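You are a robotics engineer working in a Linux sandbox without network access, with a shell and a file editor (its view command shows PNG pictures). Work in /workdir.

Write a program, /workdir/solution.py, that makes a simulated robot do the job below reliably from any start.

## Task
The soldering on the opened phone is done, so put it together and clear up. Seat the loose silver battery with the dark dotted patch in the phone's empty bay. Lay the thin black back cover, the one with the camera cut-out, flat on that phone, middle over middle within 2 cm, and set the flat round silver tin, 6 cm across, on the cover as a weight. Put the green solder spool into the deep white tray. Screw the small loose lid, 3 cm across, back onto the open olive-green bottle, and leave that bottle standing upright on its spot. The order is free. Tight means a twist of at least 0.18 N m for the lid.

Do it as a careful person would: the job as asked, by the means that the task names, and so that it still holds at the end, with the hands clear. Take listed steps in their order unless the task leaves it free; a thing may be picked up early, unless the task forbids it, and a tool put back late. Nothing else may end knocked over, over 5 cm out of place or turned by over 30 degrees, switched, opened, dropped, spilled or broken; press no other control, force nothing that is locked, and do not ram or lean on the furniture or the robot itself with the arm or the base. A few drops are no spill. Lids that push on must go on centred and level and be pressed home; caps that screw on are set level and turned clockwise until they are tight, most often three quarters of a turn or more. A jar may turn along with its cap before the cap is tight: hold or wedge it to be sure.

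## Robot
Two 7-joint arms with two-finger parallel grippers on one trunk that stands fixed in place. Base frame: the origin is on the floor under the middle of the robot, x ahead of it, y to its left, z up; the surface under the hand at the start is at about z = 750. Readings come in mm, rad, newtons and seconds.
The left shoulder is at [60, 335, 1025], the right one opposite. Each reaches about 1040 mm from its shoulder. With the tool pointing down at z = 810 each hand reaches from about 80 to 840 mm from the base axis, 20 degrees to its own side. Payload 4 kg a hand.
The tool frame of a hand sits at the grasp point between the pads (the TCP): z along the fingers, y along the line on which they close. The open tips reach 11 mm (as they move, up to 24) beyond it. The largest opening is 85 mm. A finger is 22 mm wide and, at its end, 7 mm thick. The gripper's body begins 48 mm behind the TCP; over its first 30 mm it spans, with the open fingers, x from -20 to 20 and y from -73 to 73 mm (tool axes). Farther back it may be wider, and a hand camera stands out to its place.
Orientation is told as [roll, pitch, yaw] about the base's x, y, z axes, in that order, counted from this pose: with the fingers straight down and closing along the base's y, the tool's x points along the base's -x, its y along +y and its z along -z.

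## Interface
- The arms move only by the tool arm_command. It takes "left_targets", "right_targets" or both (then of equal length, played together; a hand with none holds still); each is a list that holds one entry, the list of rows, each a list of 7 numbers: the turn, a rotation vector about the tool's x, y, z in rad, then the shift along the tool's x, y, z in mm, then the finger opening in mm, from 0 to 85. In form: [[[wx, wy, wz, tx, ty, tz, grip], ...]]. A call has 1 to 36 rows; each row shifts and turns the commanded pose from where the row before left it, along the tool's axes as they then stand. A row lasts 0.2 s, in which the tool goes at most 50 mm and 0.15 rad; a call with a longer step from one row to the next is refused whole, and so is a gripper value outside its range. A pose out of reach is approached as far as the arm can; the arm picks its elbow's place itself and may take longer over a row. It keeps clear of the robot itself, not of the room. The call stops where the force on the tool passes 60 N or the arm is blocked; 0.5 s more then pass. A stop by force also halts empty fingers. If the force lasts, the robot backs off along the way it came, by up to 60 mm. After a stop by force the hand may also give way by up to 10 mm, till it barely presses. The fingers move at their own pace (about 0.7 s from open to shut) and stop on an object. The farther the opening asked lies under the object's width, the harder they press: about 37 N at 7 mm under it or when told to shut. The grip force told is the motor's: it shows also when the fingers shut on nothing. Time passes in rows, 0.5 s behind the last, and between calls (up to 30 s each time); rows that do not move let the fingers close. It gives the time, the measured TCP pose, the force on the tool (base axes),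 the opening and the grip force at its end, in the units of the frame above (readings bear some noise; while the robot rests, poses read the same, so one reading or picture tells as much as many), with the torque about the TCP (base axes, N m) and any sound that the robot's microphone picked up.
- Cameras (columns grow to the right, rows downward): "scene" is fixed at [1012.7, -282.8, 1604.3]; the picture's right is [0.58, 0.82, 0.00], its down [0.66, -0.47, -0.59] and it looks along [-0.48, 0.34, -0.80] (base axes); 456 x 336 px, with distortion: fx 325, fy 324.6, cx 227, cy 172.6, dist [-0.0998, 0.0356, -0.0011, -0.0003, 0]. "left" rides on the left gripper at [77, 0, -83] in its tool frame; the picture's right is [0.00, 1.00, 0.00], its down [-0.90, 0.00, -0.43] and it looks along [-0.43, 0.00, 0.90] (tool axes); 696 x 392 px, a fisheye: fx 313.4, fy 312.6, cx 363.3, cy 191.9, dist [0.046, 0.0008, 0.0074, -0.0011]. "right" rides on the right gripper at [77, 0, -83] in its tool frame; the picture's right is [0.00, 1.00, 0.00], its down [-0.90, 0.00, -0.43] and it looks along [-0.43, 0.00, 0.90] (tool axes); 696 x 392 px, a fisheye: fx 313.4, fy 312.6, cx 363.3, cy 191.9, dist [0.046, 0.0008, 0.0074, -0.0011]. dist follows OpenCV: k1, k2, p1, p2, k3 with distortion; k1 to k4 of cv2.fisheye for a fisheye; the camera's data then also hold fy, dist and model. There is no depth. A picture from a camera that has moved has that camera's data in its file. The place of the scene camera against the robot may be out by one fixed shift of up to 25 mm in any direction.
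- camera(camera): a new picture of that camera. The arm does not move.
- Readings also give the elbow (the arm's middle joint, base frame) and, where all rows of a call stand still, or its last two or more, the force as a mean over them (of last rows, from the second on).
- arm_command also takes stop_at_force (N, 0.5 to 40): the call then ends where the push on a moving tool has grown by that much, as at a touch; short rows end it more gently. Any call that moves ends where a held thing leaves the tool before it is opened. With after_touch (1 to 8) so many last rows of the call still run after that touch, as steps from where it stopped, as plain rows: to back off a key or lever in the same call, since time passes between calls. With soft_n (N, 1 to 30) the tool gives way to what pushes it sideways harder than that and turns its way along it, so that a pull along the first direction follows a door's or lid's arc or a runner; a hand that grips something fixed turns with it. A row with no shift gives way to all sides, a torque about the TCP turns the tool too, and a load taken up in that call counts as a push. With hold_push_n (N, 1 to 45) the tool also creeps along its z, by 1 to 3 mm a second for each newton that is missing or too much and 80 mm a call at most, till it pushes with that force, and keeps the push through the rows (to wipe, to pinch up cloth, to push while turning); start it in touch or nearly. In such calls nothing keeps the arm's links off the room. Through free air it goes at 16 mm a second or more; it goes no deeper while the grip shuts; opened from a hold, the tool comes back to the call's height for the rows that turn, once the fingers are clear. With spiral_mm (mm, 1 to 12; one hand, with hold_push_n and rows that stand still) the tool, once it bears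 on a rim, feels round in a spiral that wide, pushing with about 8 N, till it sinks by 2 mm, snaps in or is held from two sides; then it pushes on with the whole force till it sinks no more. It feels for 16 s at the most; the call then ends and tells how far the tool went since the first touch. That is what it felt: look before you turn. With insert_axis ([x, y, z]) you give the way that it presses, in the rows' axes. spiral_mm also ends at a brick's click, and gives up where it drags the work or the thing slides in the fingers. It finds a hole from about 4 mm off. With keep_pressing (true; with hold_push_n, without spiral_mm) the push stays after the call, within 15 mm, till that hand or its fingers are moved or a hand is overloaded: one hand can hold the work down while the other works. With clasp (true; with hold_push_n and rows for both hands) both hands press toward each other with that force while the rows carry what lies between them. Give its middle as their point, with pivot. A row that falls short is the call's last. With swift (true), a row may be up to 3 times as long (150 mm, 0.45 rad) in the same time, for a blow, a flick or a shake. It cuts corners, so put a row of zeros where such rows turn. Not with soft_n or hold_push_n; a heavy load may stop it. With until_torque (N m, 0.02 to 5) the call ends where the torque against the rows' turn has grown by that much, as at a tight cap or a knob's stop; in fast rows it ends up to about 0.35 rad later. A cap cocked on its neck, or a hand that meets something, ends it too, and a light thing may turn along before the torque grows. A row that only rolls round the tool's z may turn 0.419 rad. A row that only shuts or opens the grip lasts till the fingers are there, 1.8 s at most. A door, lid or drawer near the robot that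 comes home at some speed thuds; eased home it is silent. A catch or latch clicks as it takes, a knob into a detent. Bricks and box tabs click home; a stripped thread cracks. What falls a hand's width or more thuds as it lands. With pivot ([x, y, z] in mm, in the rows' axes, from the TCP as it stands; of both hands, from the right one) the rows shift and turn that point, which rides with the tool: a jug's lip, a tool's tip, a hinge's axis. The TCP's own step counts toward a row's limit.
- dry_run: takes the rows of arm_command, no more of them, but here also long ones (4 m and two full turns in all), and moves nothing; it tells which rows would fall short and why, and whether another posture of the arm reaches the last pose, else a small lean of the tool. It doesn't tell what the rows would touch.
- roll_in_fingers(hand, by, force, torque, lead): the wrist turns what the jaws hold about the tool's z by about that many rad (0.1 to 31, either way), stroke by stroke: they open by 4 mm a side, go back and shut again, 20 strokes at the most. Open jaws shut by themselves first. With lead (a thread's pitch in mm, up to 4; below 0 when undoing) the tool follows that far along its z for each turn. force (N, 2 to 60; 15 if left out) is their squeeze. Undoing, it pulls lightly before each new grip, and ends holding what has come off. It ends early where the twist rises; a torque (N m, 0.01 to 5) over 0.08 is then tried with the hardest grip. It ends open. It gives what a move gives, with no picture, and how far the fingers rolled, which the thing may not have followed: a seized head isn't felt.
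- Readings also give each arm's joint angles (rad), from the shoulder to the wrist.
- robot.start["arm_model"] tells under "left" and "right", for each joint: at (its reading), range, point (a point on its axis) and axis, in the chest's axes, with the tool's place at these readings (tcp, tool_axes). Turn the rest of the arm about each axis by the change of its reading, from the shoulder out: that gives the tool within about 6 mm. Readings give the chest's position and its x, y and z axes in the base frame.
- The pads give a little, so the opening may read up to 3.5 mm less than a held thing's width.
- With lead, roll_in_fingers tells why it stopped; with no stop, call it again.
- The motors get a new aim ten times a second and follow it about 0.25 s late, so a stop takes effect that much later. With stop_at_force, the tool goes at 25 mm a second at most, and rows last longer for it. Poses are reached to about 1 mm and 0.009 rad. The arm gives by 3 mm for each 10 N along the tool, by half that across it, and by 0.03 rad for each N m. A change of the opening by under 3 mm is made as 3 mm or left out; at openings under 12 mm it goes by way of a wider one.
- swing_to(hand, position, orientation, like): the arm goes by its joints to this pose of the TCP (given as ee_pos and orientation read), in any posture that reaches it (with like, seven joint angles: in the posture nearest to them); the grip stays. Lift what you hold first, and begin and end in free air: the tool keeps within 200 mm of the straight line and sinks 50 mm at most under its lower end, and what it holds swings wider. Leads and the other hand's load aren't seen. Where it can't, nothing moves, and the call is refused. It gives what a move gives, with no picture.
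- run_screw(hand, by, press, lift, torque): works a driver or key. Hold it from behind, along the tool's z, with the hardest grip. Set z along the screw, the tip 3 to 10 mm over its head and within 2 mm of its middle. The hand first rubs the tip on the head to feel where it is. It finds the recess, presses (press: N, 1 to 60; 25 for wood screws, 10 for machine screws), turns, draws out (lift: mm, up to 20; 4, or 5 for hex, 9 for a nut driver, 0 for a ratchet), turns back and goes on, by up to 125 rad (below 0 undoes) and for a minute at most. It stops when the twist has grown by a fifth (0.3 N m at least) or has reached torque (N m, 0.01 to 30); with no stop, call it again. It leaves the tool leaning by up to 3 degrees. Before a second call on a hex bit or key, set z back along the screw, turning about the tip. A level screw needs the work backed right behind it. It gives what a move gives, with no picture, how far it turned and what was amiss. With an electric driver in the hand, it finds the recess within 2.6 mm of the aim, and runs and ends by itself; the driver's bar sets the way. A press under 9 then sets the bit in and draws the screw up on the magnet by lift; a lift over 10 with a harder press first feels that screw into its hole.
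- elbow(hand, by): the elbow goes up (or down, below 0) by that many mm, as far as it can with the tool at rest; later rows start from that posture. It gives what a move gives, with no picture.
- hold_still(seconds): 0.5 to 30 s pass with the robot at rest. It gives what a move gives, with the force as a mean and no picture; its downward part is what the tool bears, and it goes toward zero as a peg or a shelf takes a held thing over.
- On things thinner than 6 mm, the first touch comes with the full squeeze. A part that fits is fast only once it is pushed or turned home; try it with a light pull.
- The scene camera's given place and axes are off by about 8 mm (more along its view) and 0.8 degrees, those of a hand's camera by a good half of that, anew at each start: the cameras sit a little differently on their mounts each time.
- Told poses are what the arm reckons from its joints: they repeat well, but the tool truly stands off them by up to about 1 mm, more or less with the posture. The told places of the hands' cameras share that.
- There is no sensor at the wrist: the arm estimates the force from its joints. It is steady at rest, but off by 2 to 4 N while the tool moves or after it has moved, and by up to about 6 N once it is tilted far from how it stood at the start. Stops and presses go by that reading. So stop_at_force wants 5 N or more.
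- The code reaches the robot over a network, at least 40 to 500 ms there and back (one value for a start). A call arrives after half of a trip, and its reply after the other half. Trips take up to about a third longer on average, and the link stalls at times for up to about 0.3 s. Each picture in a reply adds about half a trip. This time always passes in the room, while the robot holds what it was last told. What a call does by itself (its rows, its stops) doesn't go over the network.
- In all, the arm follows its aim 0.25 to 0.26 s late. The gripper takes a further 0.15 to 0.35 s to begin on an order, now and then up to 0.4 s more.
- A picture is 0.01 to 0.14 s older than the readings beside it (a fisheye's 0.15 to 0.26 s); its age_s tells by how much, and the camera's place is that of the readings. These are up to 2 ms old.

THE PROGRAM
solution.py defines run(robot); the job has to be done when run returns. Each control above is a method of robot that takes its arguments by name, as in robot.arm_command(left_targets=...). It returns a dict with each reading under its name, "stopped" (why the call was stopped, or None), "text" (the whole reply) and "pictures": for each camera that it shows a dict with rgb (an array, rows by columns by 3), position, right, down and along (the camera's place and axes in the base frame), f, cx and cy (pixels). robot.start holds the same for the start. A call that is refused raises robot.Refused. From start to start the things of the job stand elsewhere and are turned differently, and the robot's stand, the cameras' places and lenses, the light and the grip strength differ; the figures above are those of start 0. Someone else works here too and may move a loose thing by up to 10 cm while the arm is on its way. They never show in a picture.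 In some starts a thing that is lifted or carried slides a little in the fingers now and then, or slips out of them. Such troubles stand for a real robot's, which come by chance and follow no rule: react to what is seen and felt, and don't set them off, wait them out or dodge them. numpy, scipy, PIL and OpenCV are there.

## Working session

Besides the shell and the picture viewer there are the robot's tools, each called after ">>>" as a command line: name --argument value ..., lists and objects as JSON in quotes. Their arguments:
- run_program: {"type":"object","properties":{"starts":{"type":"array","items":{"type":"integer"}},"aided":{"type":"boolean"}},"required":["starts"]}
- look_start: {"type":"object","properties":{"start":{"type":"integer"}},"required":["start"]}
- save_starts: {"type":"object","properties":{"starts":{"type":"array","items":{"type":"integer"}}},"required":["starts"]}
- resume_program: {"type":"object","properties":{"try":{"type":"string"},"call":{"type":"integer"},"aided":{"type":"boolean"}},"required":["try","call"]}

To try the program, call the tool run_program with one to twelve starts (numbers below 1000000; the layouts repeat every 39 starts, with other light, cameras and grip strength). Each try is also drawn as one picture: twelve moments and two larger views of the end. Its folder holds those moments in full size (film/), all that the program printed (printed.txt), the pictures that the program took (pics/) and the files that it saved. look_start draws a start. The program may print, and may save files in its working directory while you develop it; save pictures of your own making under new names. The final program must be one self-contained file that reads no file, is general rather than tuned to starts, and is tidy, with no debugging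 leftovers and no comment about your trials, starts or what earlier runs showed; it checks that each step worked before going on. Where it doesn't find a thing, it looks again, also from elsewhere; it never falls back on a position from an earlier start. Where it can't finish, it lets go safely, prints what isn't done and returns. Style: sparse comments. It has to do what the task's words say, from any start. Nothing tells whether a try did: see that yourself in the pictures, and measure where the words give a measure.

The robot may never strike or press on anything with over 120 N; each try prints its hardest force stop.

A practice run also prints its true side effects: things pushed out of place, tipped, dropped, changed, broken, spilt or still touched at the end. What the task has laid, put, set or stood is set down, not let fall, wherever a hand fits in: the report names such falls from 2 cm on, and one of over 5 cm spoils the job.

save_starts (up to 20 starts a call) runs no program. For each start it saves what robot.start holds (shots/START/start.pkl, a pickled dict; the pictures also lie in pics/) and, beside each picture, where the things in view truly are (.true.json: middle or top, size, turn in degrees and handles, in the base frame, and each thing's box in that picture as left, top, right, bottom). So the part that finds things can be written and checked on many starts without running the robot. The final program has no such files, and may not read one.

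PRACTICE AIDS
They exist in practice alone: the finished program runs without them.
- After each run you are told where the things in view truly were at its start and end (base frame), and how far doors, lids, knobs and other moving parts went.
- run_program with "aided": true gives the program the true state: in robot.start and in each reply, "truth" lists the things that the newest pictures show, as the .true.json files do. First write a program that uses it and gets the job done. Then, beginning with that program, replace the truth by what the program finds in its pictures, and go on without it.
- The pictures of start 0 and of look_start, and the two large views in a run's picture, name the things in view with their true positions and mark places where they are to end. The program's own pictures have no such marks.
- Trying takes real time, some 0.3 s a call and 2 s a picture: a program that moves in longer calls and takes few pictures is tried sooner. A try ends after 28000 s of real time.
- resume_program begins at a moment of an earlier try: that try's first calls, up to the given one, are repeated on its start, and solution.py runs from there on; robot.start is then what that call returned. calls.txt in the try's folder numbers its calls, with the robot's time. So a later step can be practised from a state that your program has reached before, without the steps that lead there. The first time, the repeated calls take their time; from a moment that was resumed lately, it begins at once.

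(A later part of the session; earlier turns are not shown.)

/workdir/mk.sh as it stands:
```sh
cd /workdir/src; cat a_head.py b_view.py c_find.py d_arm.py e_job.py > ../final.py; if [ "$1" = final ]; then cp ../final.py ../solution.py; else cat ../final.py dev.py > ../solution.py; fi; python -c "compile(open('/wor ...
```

```bash
cd /workdir; cat src/e_job.py
```

```text
# Finger openings in mm; spare: the tips' height over the table; tilt: the least one, in degrees.
Grasp = collections.namedtuple("Grasp", "width wide shut spare tilt")
Hold = collections.namedtuple("Hold", "shape yaw tilt depth")
GRASPS = {"battery": Grasp(65, 75, 56, -0.4, 0), "cover": Grasp(74, 84, 70, 0.2, 0), "lid": Grasp(31.5, 48, 0, 2, 0),
          "tin": Grasp(60, 78, 45, 1.5, 20), "spool": Grasp(50, 68, 35, 3, 20), "bottle": Grasp(51.5, 85, 30, 20, 50)}
# The point looked at, heading, tilt and distance.
SURVEY = [((510, 220), -140, 15, 290), ((450, -10), -45, 3, 280), ((760, -120), -35, 32, 330),
          ((850, 80), -15, 42, 330), ((790, 280), 0, 30, 330), ((540, 140), 65, 22, 290)]
HIGH = TABLE + 145
CARRY = TABLE + 44
BAY = 18.7
# Half the turn of a stroke on the lid; within it the left hand stays clear of the right one's camera.
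SWEEP = rad(46)


def viewpoint(xy, heading, tilt, distance):
    axes = frame(heading, tilt)
    return at(xy, TABLE) - axes @ (np.array([-0.33, 0, 0.944]) * distance + CAMERA)


def overreach(point, heading, tilt):
    """How awkward a pose is for the left arm; over 100 it is at or past the arm's limits."""
    stretch = np.linalg.norm(point - frame(heading, tilt)[:, 2] * WRIST - SHOULDER["left"])
    spin = np.degrees(abs(wrap(heading - bearing(point))))
    return 5 * max(stretch - 700, 310 - stretch, 0) + 10 * max(spin - 152, 0)


def hand_balls(point, heading, tilt, gap):
    """Centres and radii of balls that wrap the hand."""
    balls = [(0, 0, -85, 42), (0, 0, -135, 45), (81, 0, -93, 20)]
    for side in (-1, 1):
        balls += [(0, side * (gap / 2 + 3), 6, 12), (0, side * (gap / 2 + 8), -22, 17), (0, side * 50, -58, 24)]
    balls = np.array(balls)
    return point + balls[:, :3] @ frame(heading, tilt).T, balls[:, 3]


def workable(xy):
    """Whether both hands reach a bottle there well."""
    reach = np.linalg.norm(xy[..., :2] - SHOULDER["left"][:2], axis=-1)
    return (reach > 470) & (reach < 680) & (xy[..., 1] > 140) & (xy[..., 1] < 300)


def aligned(thing, xy, yaw, shift, turn):
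    return apart(thing.xy, xy) < shift and abs(wrap(thing.yaw - yaw)) < turn


class Job:
    def __init__(self, robot):
        self.robot = robot
        readings = dict(robot.start)
        self.left, self.right = Arm(robot, "left", readings), Arm(robot, "right", readings)
        self.mount, self.white = np.zeros(6), np.ones(3)
        self.shots, self.overview, self.blocked = [], [], []
        self.known, self.homes = {}, {}
        self.hold = self.rim = None
        self.bottle, self.turned = BOTTLE, 0.0

    # Looking

    def snap(self, keep=False):
        shot = self.robot.camera(camera="left")["pictures"]["left"], self.left.gap
        if keep:
            self.shots.append(shot)
        return View(*shot, self.mount, self.white)

    def recalibrate(self):
        self.mount = calibrate([View(*shot) for shot in self.shots])
        return [View(*shot, self.mount, self.white) for shot in self.shots]

    def survey(self, offset=0.0):
        views = []
        for xy, heading, tilt, distance in SURVEY:
            heading, tilt = rad(heading + offset), rad(tilt)
            self.fly(viewpoint(xy, heading, tilt, distance), heading, tilt, 85)
            views.append(self.snap(keep=not self.overview))
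        return views

    def prepare(self):
        self.right.go(self.right.pos + [0, 60, 20], grip=30)
        self.park_right()
        xy, heading, tilt, distance = SURVEY[0]
        self.left.swing(viewpoint(xy, rad(heading), rad(tilt), distance) + 60 * UP, rad(heading), rad(tilt))
        table = [view.sample(grid((860, 120), (90, 200), 5, TABLE)) for view in self.survey()]
        self.white = np.median(np.concatenate([colours[seen] for colours, seen in table]), axis=0)
        self.overview = self.recalibrate()
        for shape in (BOTTLE, TRAY, SPOOL, PHONE, BATTERY, COVER, TIN, LID):
            self.note(shape, locate(shape, self.overview))

    def note(self, shape, find, least=None):
        """Keep and give a find that is good enough."""
        if find.score < (least or shape.enough):
            return None
        self.known[shape.name] = find
        return find

    def confirm(self, shape, view, expected, half=14):
        """The thing's pose if the view shows it close to the expected one."""
        find = locate(shape, [view.levelled(expected)], expected.xy, (half, half), expected.z)
        return self.note(shape, find._replace(lean=expected.lean), 0.85 * shape.enough)

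    def look_round(self, xy):
        views = []
        for side in (-1, 1):
            heading, point = bearing(xy) - 0.5 * side, xy + 65 * side * unit(bearing(xy) + np.pi / 2)
            tilt = min(rad(np.arange(5, 65, 5)),
                       key=lambda t: overreach(viewpoint(point, heading, t, 280), heading, t) + 20 * abs(t - 0.35))
            self.fly(viewpoint(point, heading, tilt, 280), heading, tilt, 85)
            views.append(self.snap())
        return views

    def where(self, shape):
        """The thing's last known pose; if there is none, it is looked for anew."""
        return self.known.get(shape.name) or self.search(shape)

    def search(self, shape, near=None):
        """Look for a thing that may lie anywhere, also on others: first round `near`, then all over."""
        forms = (BOTTLE, CAPPED) if shape is self.bottle and "lid" in self.homes else (shape,)
        self.known.pop(shape.name, None)
        for offset in (20, -20) if near is None else (None, 20, -20):
            views, area = (self.survey(offset), ()) if offset else (self.look_round(near), (near, (170, 170)))
            finds = [(settle(form, views, locate(form, views, *area, z=TABLE + form.height + rise)), form)
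                     for form in forms for rise in (1, 9, 17)]
            find, form = max(finds, key=lambda pair: pair[0].score)
            if not self.note(form, find):
                continue
            if form is not shape:
                self.bottle = form
                raise Trouble(f"the bottle turns out to be {'open' if form is BOTTLE else 'capped'}")
            return find
        raise Trouble(f"the {shape.name} was not found")

    def visit(self, shape, pose_for, gap, keep=False):
        """Bring the open hand over the thing, following it if it has been moved."""
        thing = self.where(shape)
        for _ in range(3):
            point, heading, tilt = pose_for(thing)
            self.fly(point - 70 * frame(heading, tilt)[:, 2], heading, tilt, gap)
            seen = self.confirm(shape, self.snap(keep), thing)
            turn = wrap(seen.yaw - thing.yaw) if seen and shape.period else 0.0
            if seen and abs(turn) < 0.2:
                return seen, wrap(heading + turn), tilt
            thing = seen or self.search(shape, thing.xy)
        raise Trouble(f"the {shape.name} could not be made out from close by")

    # Choosing poses and ways

    def posts(self, but):
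        """Upright cylinders (x, y, radius, top) that the hand has to keep off."""
        posts = [(0, 0, 0, 0)]
        if "bottle" in self.known and but.name != "bottle":
            posts += [(*self.known["bottle"].xy, 26, TABLE + 66), (*self.known["bottle"].xy, 16, TABLE + 88)]
        if "tray" in self.known:
            tray = self.known["tray"]
            posts += [(*xy, 3, tray.z) for xy in spread(TRAY.edges[::3], tray.xy, tray.yaw)]
        return np.array(posts)

    def strain(self, shape, point, heading, tilt, bottom=np.inf):
        """The cost of a pose: reach, and nearness of the hand and of a load with its underside at `bottom`."""
        posts = self.posts(shape)
        centres, radii = hand_balls(point, heading, tilt, GRASPS[shape.name].wide)
        level = np.maximum(np.linalg.norm(centres[:, None, :2] - posts[:, :2], axis=2) - posts[:, 2], 0)
        room = (np.hypot(level, np.maximum(centres[:, 2:] - posts[:, 3], 0)) - radii[:, None]).min()
        for x, y, radius, _ in posts[posts[:, 3] > bottom - 5]:
            room = min(room, apart(point, (x, y)) - radius - shape.radius - 8)
        return overreach(point, heading, tilt) + 8 * max(14 - room, 0)

    def clutter(self, shape, xy, headings):
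        """For each heading, how unlike the free ground the places of the fingers look."""
        wide = GRASPS[shape.name].wide
        around = band(wide / 2 + 2, wide / 2 + 24)
        points = raised(around + xy, TABLE + 4)
        odd = np.ones(len(points))
        for view in best_views(self.overview, at(xy, TABLE), wide)[:2]:
            colours, seen = view.sample(points[None])
            change = np.sqrt(colours[0]) - np.median(np.sqrt(colours[0]), axis=0)
            odd = np.minimum(odd, np.where(seen[0], 0.5 * abs(change.mean(axis=1)) + 2 * np.ptp(change, axis=1), 1))
        weights = np.sin(np.arctan2(around[:, 1], around[:, 0]) - np.array(headings)[:, None]) ** 10
        return 300 * (weights @ odd) / weights.sum(axis=1)

    def free_heading(self, shape, point, tilt, picking=False):
        """Cost and heading of the best way to face a round thing."""
        headings = bearing(point) + rad(np.arange(-130, 131, 10))
        costs = np.array([self.strain(shape, point, h, tilt) + 12 * abs(h - bearing(point)) for h in headings])
        if picking:
            costs += self.clutter(shape, point[:2], headings)
            for xy, heading in self.blocked:
                costs += 80 * (apart(xy, point) < 20) * np.cos(headings - heading) ** 8
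        return costs.min(), headings[costs.argmin()]

    def grasp_pose(self, shape, thing, goal):
        """The pose for taking the thing that also allows setting it down at `goal`."""
        grasp, options = GRASPS[shape.name], []
        for tilt in rad(np.arange(grasp.tilt, 71, 4)):
            rise = grasp.spare + tip_depth(grasp.width, tilt) - shape.height
            here, there = at(thing.xy, thing.z + rise), at(goal.xy, goal.z + rise)
            if shape.period:
                for heading, signed in itertools.product((thing.yaw, thing.yaw + np.pi), (tilt, -tilt)):
                    end = heading + goal.yaw - thing.yaw
                    cost = self.strain(shape, here, heading, signed) + self.strain(shape, there, end, signed)
                    turn = abs(wrap(heading - bearing(here)) - wrap(end - bearing(there)))
                    options.append((cost + 3 * turn + 300 * tilt, here, heading, signed))
            else:
                cost, heading = self.free_heading(shape, here, tilt, picking=True)
                options.append((cost + self.free_heading(shape, there, tilt)[0] + 100 * tilt, here, heading, tilt))
        return min(options, key=lambda option: option[0])[1:]

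    def heading_for(self, goal):
        """The heading with which to set the load down at `goal`."""
        if self.hold.shape.period:
            return goal.yaw - self.hold.yaw
        return self.free_heading(self.hold.shape, at(goal.xy, goal.z + self.hold.depth), self.hold.tilt)[1]

    def route(self, goal, heading, bottom):
        """Points to carry the load through: straight, round the bottle or over it."""
        arm, shape = self.left, self.hold.shape
        routes = [[goal], [at(arm.pos, goal[2] + 60), goal + 60 * UP, goal]]
        if "bottle" in self.known:
            for radius, angle in itertools.product((110, 150), rad(np.arange(0, 360, 30))):
                via = self.known["bottle"].xy + radius * unit(angle)
                if via[0] < max(arm.pos[0], goal[0]):
                    routes.append([at(via, goal[2]), goal])

        def cost(points):
            worst = max(self.strain(shape, point, *angles[:2], bottom + point[2] - goal[2])
                        for point, angles in arm.poses(points, 20, heading))
            return worst + 0.3 * np.linalg.norm(np.diff([arm.pos, *points], axis=0), axis=1).sum()

        return min(routes, key=cost)

    # Moving

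    def park_right(self):
        self.right.swing([730, -190, 1240], rad(12), rad(62))

    def fly(self, point, heading, tilt, gap):
        """Take the empty left hand to a pose, above everything on the table."""
        arm = self.left
        if apart(arm.pos, point) > 30 or abs(wrap(heading - arm.heading)) + abs(tilt - arm.tilt) > 0.3:
            if arm.pos[2] < HIGH - 10:
                arm.go(at(arm.pos, HIGH))
            above = at(point, max(point[2], HIGH))
            try:
                arm.go(above, angles=(heading, tilt), grip=gap)
            except Trouble:
                arm.swing(above + 40 * UP, heading, tilt)
        arm.go(point, angles=(heading, tilt), grip=gap, pause=True)

    def holding(self):
        return self.hold is not None and abs(self.left.gap - GRASPS[self.hold.shape.name].width) < 3.5

    def check_hold(self):
        if not self.holding():
            raise Trouble(f"the {self.hold.shape.name} is not in the fingers")

    def close_in(self, arm, point, angles):
        """Bring open fingers round the bottle in short, watched steps: it tips easily."""
        top = self.known["bottle"]
        for back in (46, 23, 0):
            seen = self.confirm(self.bottle, self.snap(), top)
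            if not seen or apart(seen.xy, top.xy) > 7:
                raise Trouble("the bottle has been moved")
            arm.go(point - back * frame(*angles)[:, 2], angles=angles, step=5, stop_at_force=8)

    def pick(self, shape, goal):
        """Take a thing that is to go to `goal`; for a low one the fingers first feel for the ground."""
        arm, grasp = self.left, GRASPS[shape.name]
        thing, heading, tilt = self.visit(shape, lambda seen: self.grasp_pose(shape, seen, goal), grasp.wide)
        ground, rise = thing.z - shape.height, grasp.spare + tip_depth(grasp.width, tilt)
        angles = heading, tilt - thing.lean @ unit(heading + np.pi / 2), thing.lean @ unit(heading)
        xy = thing.xy + (rise - shape.height) * tipped(thing.lean)[:2, 2]
        if shape is self.bottle:
            self.close_in(arm, at(xy, ground + rise), angles)
        else:
            depth = tip_depth(arm.gap, tilt)
            arm.go(at(xy, thing.z + depth + 8), angles=angles, step=20)
            felt = arm.touch(xy, ground + depth, angles) - depth
            if felt > ground + max(3.2, shape.height / 2):
                self.blocked.append((thing.xy, heading))
                self.draw_back(85)
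                self.search(shape, thing.xy)
                raise Trouble(f"something is in the way beside the {shape.name}")
            arm.go(at(xy, max(felt, ground - 2.5) + rise), angles=angles)
        arm.set_grip(grasp.shut)
        self.hold = Hold(shape, thing.yaw - heading, tilt, arm.pos[2] - thing.z)
        self.check_hold()
        self.homes.setdefault(shape.name, thing)

    def carry(self, xy, heading, bottom=CARRY):
        arm, level = self.left, bottom + self.hold.shape.height + self.hold.depth
        arm.go(at(arm.pos, level), step=15)
        self.check_hold()
        arm.go(*self.route(at(xy, level), heading, bottom), angles=(heading, self.hold.tilt), step=30, pause=True)
        self.check_hold()

    def look_past(self):
        """A view without the load, and how far ahead of the TCP that lies; its turn in the fingers is noted."""
        arm, shape, view = self.left, self.hold.shape, self.snap()
        load, ahead = Find(arm.pos[:2], arm.heading + self.hold.yaw, arm.pos[2] - self.hold.depth), 0.0
        if shape.period:
            seen = locate(shape, [view], load.xy, (14, 14), load.z)
            if seen.score > 0.6 and abs(wrap(seen.yaw - load.yaw)) < 0.1:
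                load, ahead = seen, (seen.xy - load.xy) @ unit(arm.heading)
                self.hold = self.hold._replace(yaw=seen.yaw - arm.heading)
        outline = spread(shape.edges[:, :2] + 3 * unit(shape.edges[:, 2]).T, load.xy, load.yaw)
        view.hide(np.vstack([raised(outline, load.z - drop) for drop in (0, shape.height)]))
        return view, ahead

    def set_down(self, goal, ahead=0.0):
        """Lower the load till it rests, open and draw back; gives the height of the tips at the touch."""
        arm, (shape, _, tilt, depth) = self.left, self.hold
        grasp, heading = GRASPS[shape.name], self.heading_for(goal) if shape.period else arm.heading
        xy = goal.xy - ahead * unit(heading)
        arm.go(at(xy, min(arm.pos[2], goal.z + depth + 30)), angles=(heading, tilt), step=20)
        level = arm.touch(xy, goal.z + depth, (heading, tilt))
        self.check_hold()
        self.known[shape.name], self.hold = goal._replace(z=level - depth), None
        arm.set_grip(min(grasp.width + 8, grasp.wide))
        self.draw_back(grasp.wide)
        return level - tip_depth(grasp.width, tilt)

    def draw_back(self, gap):
        arm = self.left
        arm.go(arm.pos + 14 * UP, arm.pos - 70 * arm.axes[:, 2], step=20)
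        arm.go(arm.pos, grip=gap, pause=True)

    def check_place(self, shape, half=14):
        """Where the thing is that the hand has just left."""
        left = self.known[shape.name]
        return self.confirm(shape, self.snap(), left, half) or self.search(shape, left.xy)

    def nudge(self, thing, goal, rub=0):
        """Press on a flat thing and draw it to `goal`, rubbing it round by `rub` there; gives the height of its top."""
        arm, depth = self.left, tip_depth(20)
        heading = min((thing.yaw, thing.yaw + np.pi), key=lambda h: abs(wrap(h - arm.heading)))
        if apart(arm.pos, thing.xy) > 30 or arm.pos[2] > HIGH:
            self.fly(at(thing.xy, thing.z + 70), heading, 0.0, 20)
        arm.go(at(thing.xy, thing.z + depth + 14), angles=(heading, 0.0), grip=20)
        level = arm.touch(thing.xy, thing.z + depth) - 4
        arm.go(at(thing.xy, level), at(goal.xy, level), angles=(heading + wrap(goal.yaw - thing.yaw),), step=2)
        if rub:
            star = [goal.xy + rub * out * unit(goal.yaw + angle) for angle in rad([0, 90, 180, 270]) for out in (1, 0)]
            arm.go(*[at(xy, level) for xy in star], step=2.1)
        arm.go(at(goal.xy, level + 20))
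        top = arm.touch(goal.xy, goal.z + depth - 2) - depth
        self.draw_back(85)
        return top

    def let_go(self):
        """After trouble: put the load back, free both hands and find what was lost."""
        arm, hold = self.left, self.hold
        with contextlib.suppress(Trouble):
            self.release_bottle()
        if self.holding():
            try:
                home = self.homes[hold.shape.name]
                self.carry(home.xy, self.heading_for(home))
                self.set_down(home)
                return
            except Trouble:
                if self.holding():
                    arm.touch(arm.pos, TABLE + hold.shape.height + hold.depth)
        self.hold = None
        arm.set_grip(min(85, max(arm.gap + 10, GRASPS[hold.shape.name].wide if hold else 0)))
        if arm.pos[2] < HIGH:
            self.draw_back(85)
        if hold:
            self.search(hold.shape, arm.pos[:2])

    # The steps

    def in_tray(self, spool):
        tray = self.where(TRAY)
        return (abs(spread((spool.xy - tray.xy)[None], (0, 0), -tray.yaw)) < (80, 36)).all() and spool.z < tray.z + 6

    def stow_spool(self):
        tray = self.where(TRAY)
        if self.in_tray(self.where(SPOOL)):
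            return
        goal = Find(tray.xy, 0.0, TABLE + 3 + SPOOL.height)
        self.pick(SPOOL, goal)
        for _ in range(3):
            heading = self.heading_for(goal)
            self.carry(goal.xy - 70 * unit(heading), heading)
            view = self.look_past()[0]
            tray = self.confirm(TRAY, view, tray, 120)
            if not tray:
                self.known.pop("tray")
                raise Trouble("the tray is not where it was")
            goal, moved = goal._replace(xy=tray.xy), apart(goal.xy, tray.xy)
            if moved < 15:
                break
        self.carry(goal.xy, heading)
        self.set_down(goal)
        if not self.in_tray(self.check_place(SPOOL, 25)):
            raise Trouble("the spool does not stand in the tray")

    def inspect_phone(self):
        def pose_for(phone):
            heading = min((phone.yaw, phone.yaw + np.pi), key=lambda h: abs(wrap(h - bearing(phone.xy))))
            return at(phone.xy, phone.z), heading, 0.0

        keep = len(self.shots) <= len(SURVEY)
        phone = self.visit(PHONE, pose_for, 85, keep)[0]
        return keep and self.confirm(PHONE, self.recalibrate()[-1], phone) or phone

    def lay(self, shape, goal):
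        self.pick(shape, goal)
        self.carry(goal.xy, self.heading_for(goal))
        return self.set_down(goal, self.look_past()[1])

    def seat_battery(self):
        phone, top = self.inspect_phone(), np.inf
        bay = Find(phone.xy + BAY * unit(phone.yaw), phone.yaw, phone.z)
        if self.rim is None or not aligned(self.where(BATTERY), bay.xy, bay.yaw, 25, 0.3):
            self.rim = np.clip(self.lay(BATTERY, bay._replace(z=phone.z + 4)), phone.z - 1, phone.z + 2)
        for _ in range(5):
            view = self.snap()
            phone = self.confirm(PHONE, view, phone) or self.search(PHONE, phone.xy)
            bay = Find(phone.xy + BAY * unit(phone.yaw), phone.yaw, phone.z)
            battery = self.confirm(BATTERY, view, bay, 30) or self.search(BATTERY, bay.xy)
            if not aligned(battery, bay.xy, bay.yaw, 25, 0.3):
                raise Trouble("the battery is not at the bay")
            if top < self.rim + 1 and aligned(battery, bay.xy, bay.yaw, 2, 0.04):
                return
            top = self.nudge(battery, bay, rub=4)
        raise Trouble("the battery does not sink into the bay")

    def lay_cover(self):
        phone, cover = self.known["phone"], self.where(COVER)
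        goal = Find(phone.xy, phone.yaw, phone.z + COVER.height)
        if not aligned(cover, goal.xy, goal.yaw, 30, 0.5):
            print("cover", self.lay(COVER, goal), self.rim)
            cover = self.check_place(COVER, 30)
        for _ in range(3):
            if aligned(cover, goal.xy, goal.yaw, 8, 0.12):
                return
            if not aligned(cover, goal.xy, goal.yaw, 30, 0.5):
                break
            self.nudge(cover, goal)
            cover = self.check_place(COVER, 30)
        raise Trouble("the cover is not squarely on the phone")

    def weigh_cover(self):
        self.lay_cover()
        phone, cover = self.known["phone"], self.known["cover"]
        goal = Find(cover.xy, 0.0, cover.z + TIN.height)
        self.pick(TIN, goal)
        heading = self.heading_for(goal)
        self.carry(goal.xy - 45 * unit(heading), heading)
        cover = self.confirm(COVER, self.look_past()[0], cover, 30)
        if not cover or not aligned(cover, phone.xy, phone.yaw, 12, 0.2):
            self.known.pop("cover")
            raise Trouble("the cover has shifted")
        self.carry(goal.xy, heading)
        self.set_down(goal)
        if apart(self.check_place(TIN).xy, goal.xy) > 14:
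            raise Trouble("the tin is not on the cover")

    def work_spot(self):
        """The plainest patch of the table that both hands reach well."""
        views, points = self.look_round(np.array([630, 220])), grid((630, 220), (170, 140), 2, TABLE + 1)
        field, weights = edge_field(views, points, 2)
        busy = np.where(weights > 0.01, np.linalg.norm(field, axis=2) ** 2, 1).astype(np.float32)
        disc = cv2.getStructuringElement(cv2.MORPH_ELLIPSE, (45, 45)).astype(np.float32)
        cost = cv2.filter2D(busy, -1, disc / disc.sum()) + 0.0001 * np.linalg.norm(points[..., :2] - (640, 210), axis=2)
        cost[~workable(points)] = np.inf
        return points[np.unravel_index(cost.argmin(), cost.shape)][:2]

    def move_bottle(self, xy):
        goal = Find(xy, 0.0, self.bottle.top)
        self.pick(self.bottle, goal)
        self.carry(xy, self.heading_for(goal), CARRY - 4)
        self.set_down(goal)
        if apart(self.check_place(self.bottle).xy, xy) > 12:
            raise Trouble("the bottle does not stand where it was set")

    def beside_bottle(self, distance):
        """A place and heading from which the left hand faces the bottle across the right hand's way."""
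        xy = self.known["bottle"].xy
        heading = bearing(xy, "right") - np.pi / 2
        return xy - distance * unit(heading), heading

    def over_bottle(self):
        """The bottle's top as seen from straight above."""
        def pose_for(top):
            xy, heading = self.beside_bottle(55)
            return at(xy, top.z - 20), heading, 0.0

        return self.visit(self.bottle, pose_for, 50)[0]

    def fetch_bottle(self):
        if not (workable(self.where(self.bottle).xy) and workable(self.over_bottle().xy)):
            self.move_bottle(self.work_spot())

    def steady_bottle(self):
        """Take hold of the bottle with the right hand, while the left one watches; gives the bottle's top."""
        left, right, top = self.left, self.right, self.known["bottle"]
        angles = bearing(top.xy, "right"), rad(75)
        axis = frame(*angles)[:, 2]
        point = at(top.xy, TABLE + 44) - 9 * axis
        right.swing(point - 100 * axis + 130 * UP, *angles)
        right.go(point - 70 * axis, angles=angles, grip=85)
        left.go(at(self.beside_bottle(55)[0], left.aim[2]), step=30, pause=True)
        self.close_in(right, point, angles)
        right.set_grip(30)
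        top = self.confirm(self.bottle, self.snap(), top)
        if not top or abs(right.gap - GRASPS["bottle"].width) > 4:
            raise Trouble("the right hand did not get hold of the bottle")
        left.go(at(top.xy, left.aim[2]), angles=(angles[0] + SWEEP,))
        return top

    def release_bottle(self):
        left, right = self.left, self.right
        if right.pos[2] > HIGH + 100:
            return
        if not self.holding():
            left.set_grip(max(left.gap + 4, 50))
        try:
            left.go(at(left.pos, HIGH + 10), step=15)
            left.go(at(self.beside_bottle(150)[0], HIGH + 10))
        finally:
            right.set_grip(85)
            back = right.aim - 75 * right.axes[:, 2]
            right.go(back, back + 130 * UP, step=25)
            self.park_right()

    def start_lid(self):
        """With the right hand on the bottle, set the lid down onto the start of the thread."""
        arm = self.left
        self.pick(LID, self.known["bottle"])
        self.carry(*self.beside_bottle(150))
        arm.go(at(arm.aim, HIGH))
        mouth = self.steady_bottle()
        rim = mouth.z + LID.height + self.hold.depth
        for shift in ((0, 0), (3, 0), (-3, 0), (0, 3), (0, -3)):
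            arm.go(at(mouth.xy + shift, rim + 12), step=20)
            self.check_hold()
            sunk = max(arm.touch(mouth.xy + shift, rim - 3) - 2.5, rim - 3.3)
            for feel in ({}, {"spiral_mm": 5}):
                if not feel or arm.pos[2] > sunk:
                    arm.send([STILL] * 5, hold_push_n=10, **feel)
                    print("lid", round(rim, 1), round(sunk, 1), arm.pos, feel)
            self.check_hold()
            if arm.pos[2] < sunk or arm.send(arm.rows([arm.pos + 14 * UP], 2.0), stop_at_force=10) and self.holding():
                self.hold, self.bottle, self.turned = None, CAPPED, 0.0
                self.known["bottle"] = mouth._replace(z=mouth.z + 3.5)
                return
        raise Trouble("the lid does not find the thread")

    def close_bottle(self):
        arm = self.left
        self.fetch_bottle()
        if self.bottle is BOTTLE:
            self.start_lid()
        else:
            xy, heading = self.beside_bottle(150)
            self.fly(at(xy, HIGH), heading, 0.0, 46)
            self.steady_bottle()
        top = self.known["bottle"]
        for _ in range(9):
            if arm.gap > 40:
                arm.go(at(top.xy, top.z + 15), angles=(bearing(top.xy, "right") + SWEEP, 0.0), grip=46, step=10)
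            stopped = arm.call("roll_in_fingers", hand="left", by=2 * SWEEP, force=20, torque=0.3, lead=3) or ""
            self.turned += arm.readings["fingers rolled"]
            if arm.gap < 25:
                break
            if "torque asked for" in stopped and arm.readings["fingers rolled"] < 0.2:
                print("turned", self.turned)
                self.release_bottle()
                return
        raise Trouble("the lid does not come tight")

    def return_bottle(self):
        home = self.homes.get("bottle")
        if home and apart(self.where(self.bottle).xy, home.xy) > 12:
            self.move_bottle(home.xy)

    def attempt(self, step):
        for _ in range(6):
            try:
                step()
                return True
            except (Trouble, self.robot.Refused) as trouble:
                print(f"{step.__name__}: {trouble}")
                with contextlib.suppress(Trouble, self.robot.Refused):
                    self.let_go()
        return False

    def chain(self, *steps):
        """Do steps that build on each other; gives what is left undone."""
        for index, (step, _) in enumerate(steps):
            if not self.attempt(step):
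                return [aim for _, aim in steps[index:]]
        return []


def run(robot):
    job = Job(robot)
    if not job.attempt(job.prepare):
        print("Nothing is done: the table could not be surveyed.")
        return
    undone = job.chain((job.stow_spool, "spool into the tray"))
    undone += job.chain((job.seat_battery, "battery into its bay"), (job.lay_cover, "cover onto the phone"),
                        (job.weigh_cover, "tin onto the cover"))
    undone += job.chain((job.close_bottle, "lid tight on the bottle"))
    undone += job.chain((job.return_bottle, "bottle back on its spot"))
    with contextlib.suppress(Trouble, robot.Refused):
        job.left.go(at(job.left.pos, HIGH + 30))
    print("Not done: " + "; ".join(undone) if undone else "All done.")
```

```bash
cd /workdir; cat src/dev.py; cat pv.py; cat slide.py; ls runs | tail -20
```

```text
import pickle as _pk, traceback as _tb, sys as _sys
_real_run = run
_NAMES={'battery':'phone battery','phone':'opened phone','cover':'back cover','lid':'lid','tin':'alcohol pad tin','spool':'solder spool','bottle':'flux bottle','tray':'white tray'}
_TRACE=[]
def _note(*a): _TRACE.append(' '.join(str(x) for x in a))
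class Spy:
    def __init__(s,rb): s.rb=rb; s.start=rb.start; s.Refused=rb.Refused; s.log=[('start',{},rb.start)]; s.truth={}; s.t=0; s.upd(rb.start)
    def upd(s,r):
        s.t=r.get('t',s.t)
        for t in r.get('truth',[]):
            if not (t['name']=='lid' and t['centre'][0]>900): s.truth[t['name']]=t
    def __getattr__(s,n):
        f=getattr(s.rb,n)
        def g(**k):
            r=f(**k); s.log.append((n,k,r)); s.upd(r)
            fr=_sys._getframe(1); names=[]
            while fr:
                if fr.f_code.co_name not in('call','send','g','attempt','chain','run','<module>','_run_code','_run_module_as_main'): names.append(fr.f_code.co_name)
                fr=fr.f_back
                if len(names)>3: break
            if n=='camera': _note(len(s.log)-1,'  pic',names[1:3])
            else:
                h=k.get('hand') or ('left' if 'left_targets' in k else 'right')
                _note(len(s.log)-1,'t%.0f'%s.t,h[0],'<'.join(names[:3]),r[h+'_ee_pos'],'F',r[h+'_wrist_force'],'g',r[h+'_finger_gap'],'q',np.round(r[h+'_joint angles'],1).tolist() if n!='arm_command' else '',(r['stopped'] or '')[:70],r.get('fingers rolled',''),r.get('strokes',''),*['SOUND '+str(b) for a,b in r.items() if 'sound' in a or 'heard' in a or 'micro' in a])
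            return r
        return g
_SPY=[None]
_locate=locate
_settle=settle
def settle(shape,views,f): return _rep(shape,views,_settle(shape,views,f),'SET')
def locate(shape,views,*a,**k): return _rep(shape,views,_locate(shape,views,*a,**k),'LOC')
def _rep(shape,views,f,tag):
    t=_SPY[0].truth.get(_NAMES[shape.name]); e=''
    if t: c=t.get('top',t.get('centre')); e='err %s %.1f ztrue %s tilt %s'%(np.round(f.xy-c[:2],1),np.degrees(wrap(f.yaw-rad(t.get('yaw',0)))) if shape.period else 0,t.get('foot_top_z'),t.get('tilt'))
    _note('     '+tag,shape.name,len(views),'%.2f'%f.score,np.round(f.xy,1),'%.1f z%.1f'%(np.degrees(f.yaw),f.z),np.round(np.degrees(f.lean)) if f.lean.any() else '',e,'LOW' if f.score<shape.enough+.05 else '')
    return f
_Job=Job
class Job(_Job):
    def __init__(s,rb): super().__init__(rb); _SPY.append(s)
    def attempt(s,step): _note('=====',step.__name__); return super().attempt(step)
    def let_go(s): _note('!!!!! let_go',_sys.exc_info()[1]); return super().let_go()
def run(robot):
    rb=_SPY[0]=Spy(robot)
    try: _real_run(rb)
    except Exception: _tb.print_exc()
    print('t',rb.t)
    _pk.dump(rb.log,open('log.pkl','wb')); open('trace.txt','w').write('\n'.join(_TRACE))
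    j=_SPY[-1]; _pk.dump((j.mount,j.white),open('cal.pkl','wb'))
import sys,pickle
from ds import *
def run_views(d):
    L=pickle.load(open(f'runs/{d}/log.pkl','rb')); m,w=pickle.load(open(f'runs/{d}/cal.pkl','rb')); rd={}; out={}
    for i,(n,k,r) in enumerate(L):
        rd={**rd,**{a:b for a,b in r.items() if a.startswith(('left_','right_'))}}
        if n=='camera' and k['camera']=='left':
            v=View(r['pictures']['left'],rd['left_finger_gap'],m,w); v.rd=rd; v.truth=r.get('truth',[]); out[i]=v
    return out
if __name__=='__main__':
    ims=[]
    for a in sys.argv[1:]:
        d,ids=a.split(':'); V=run_views(d)
        for i in ids.split(','): ims.append(u8(V[int(i)].image*200))
    sheet(ims,2,'v/a.png')
import sys,pickle,glob,numpy as np
from scipy.spatial.transform import Rotation as Ro
W={'phone battery':65,'back cover':74,'lid':31.5,'alcohol pad tin':60,'solder spool':50,'flux bottle':51.5}
for d in sys.argv[1:]:
    L=pickle.load(open(d+'/log.pkl','rb')); rd={}; cur=None; out=[]
    for i,(n,k,r) in enumerate(L):
        rd.update({a:b for a,b in r.items() if a.startswith('left_')})
        if n=='camera': continue
        p=np.array(rd['left_ee_pos']); R=Ro.from_euler('xyz',rd['left_orientation']).as_matrix()@np.diag([-1,1,-1])
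        held=None
        if rd['left_gripper_force']>5:
            for t in r.get('truth',[]):
                if t['name'] in W and abs(rd['left_finger_gap']-W[t['name']])<3 and np.linalg.norm(t['centre']-p)<45: held=t
        if held:
            rel=R.T@(held['centre']-p)
            if cur is None or cur[0]!=held['name']: cur=[held['name'],i,rel,held.get('tilt')]
            elif np.linalg.norm(rel-cur[2])>2 or abs(held.get('tilt',0)-cur[3])>2:
                out.append(f"{cur[0]}@{i} {np.round(cur[2]).tolist()}->{np.round(rel).tolist()} tilt {cur[3]}->{held.get('tilt')}"); cur[2:]=rel,held.get('tilt')
        elif rd['left_gripper_force']<5: cur=None
        if 'left the tool' in (r.get('stopped') or ''): out.append(f"SLIP {cur and cur[0]}@{i}(grip@{cur and cur[1]})")
    print(d,'; '.join(out))
017_start0
017_start17
017_start21
018_start0
019_start0
020_start0
021_start0
021_start1
021_start2
021_start3
022_start0
023_start0
024_start0
024_start1
024_start2
024_start3
025_start0
025_start1
025_start2
025_start3
```

```bash
cd /workdir; sh mk.sh
```

```text
1142 ../final.py
```

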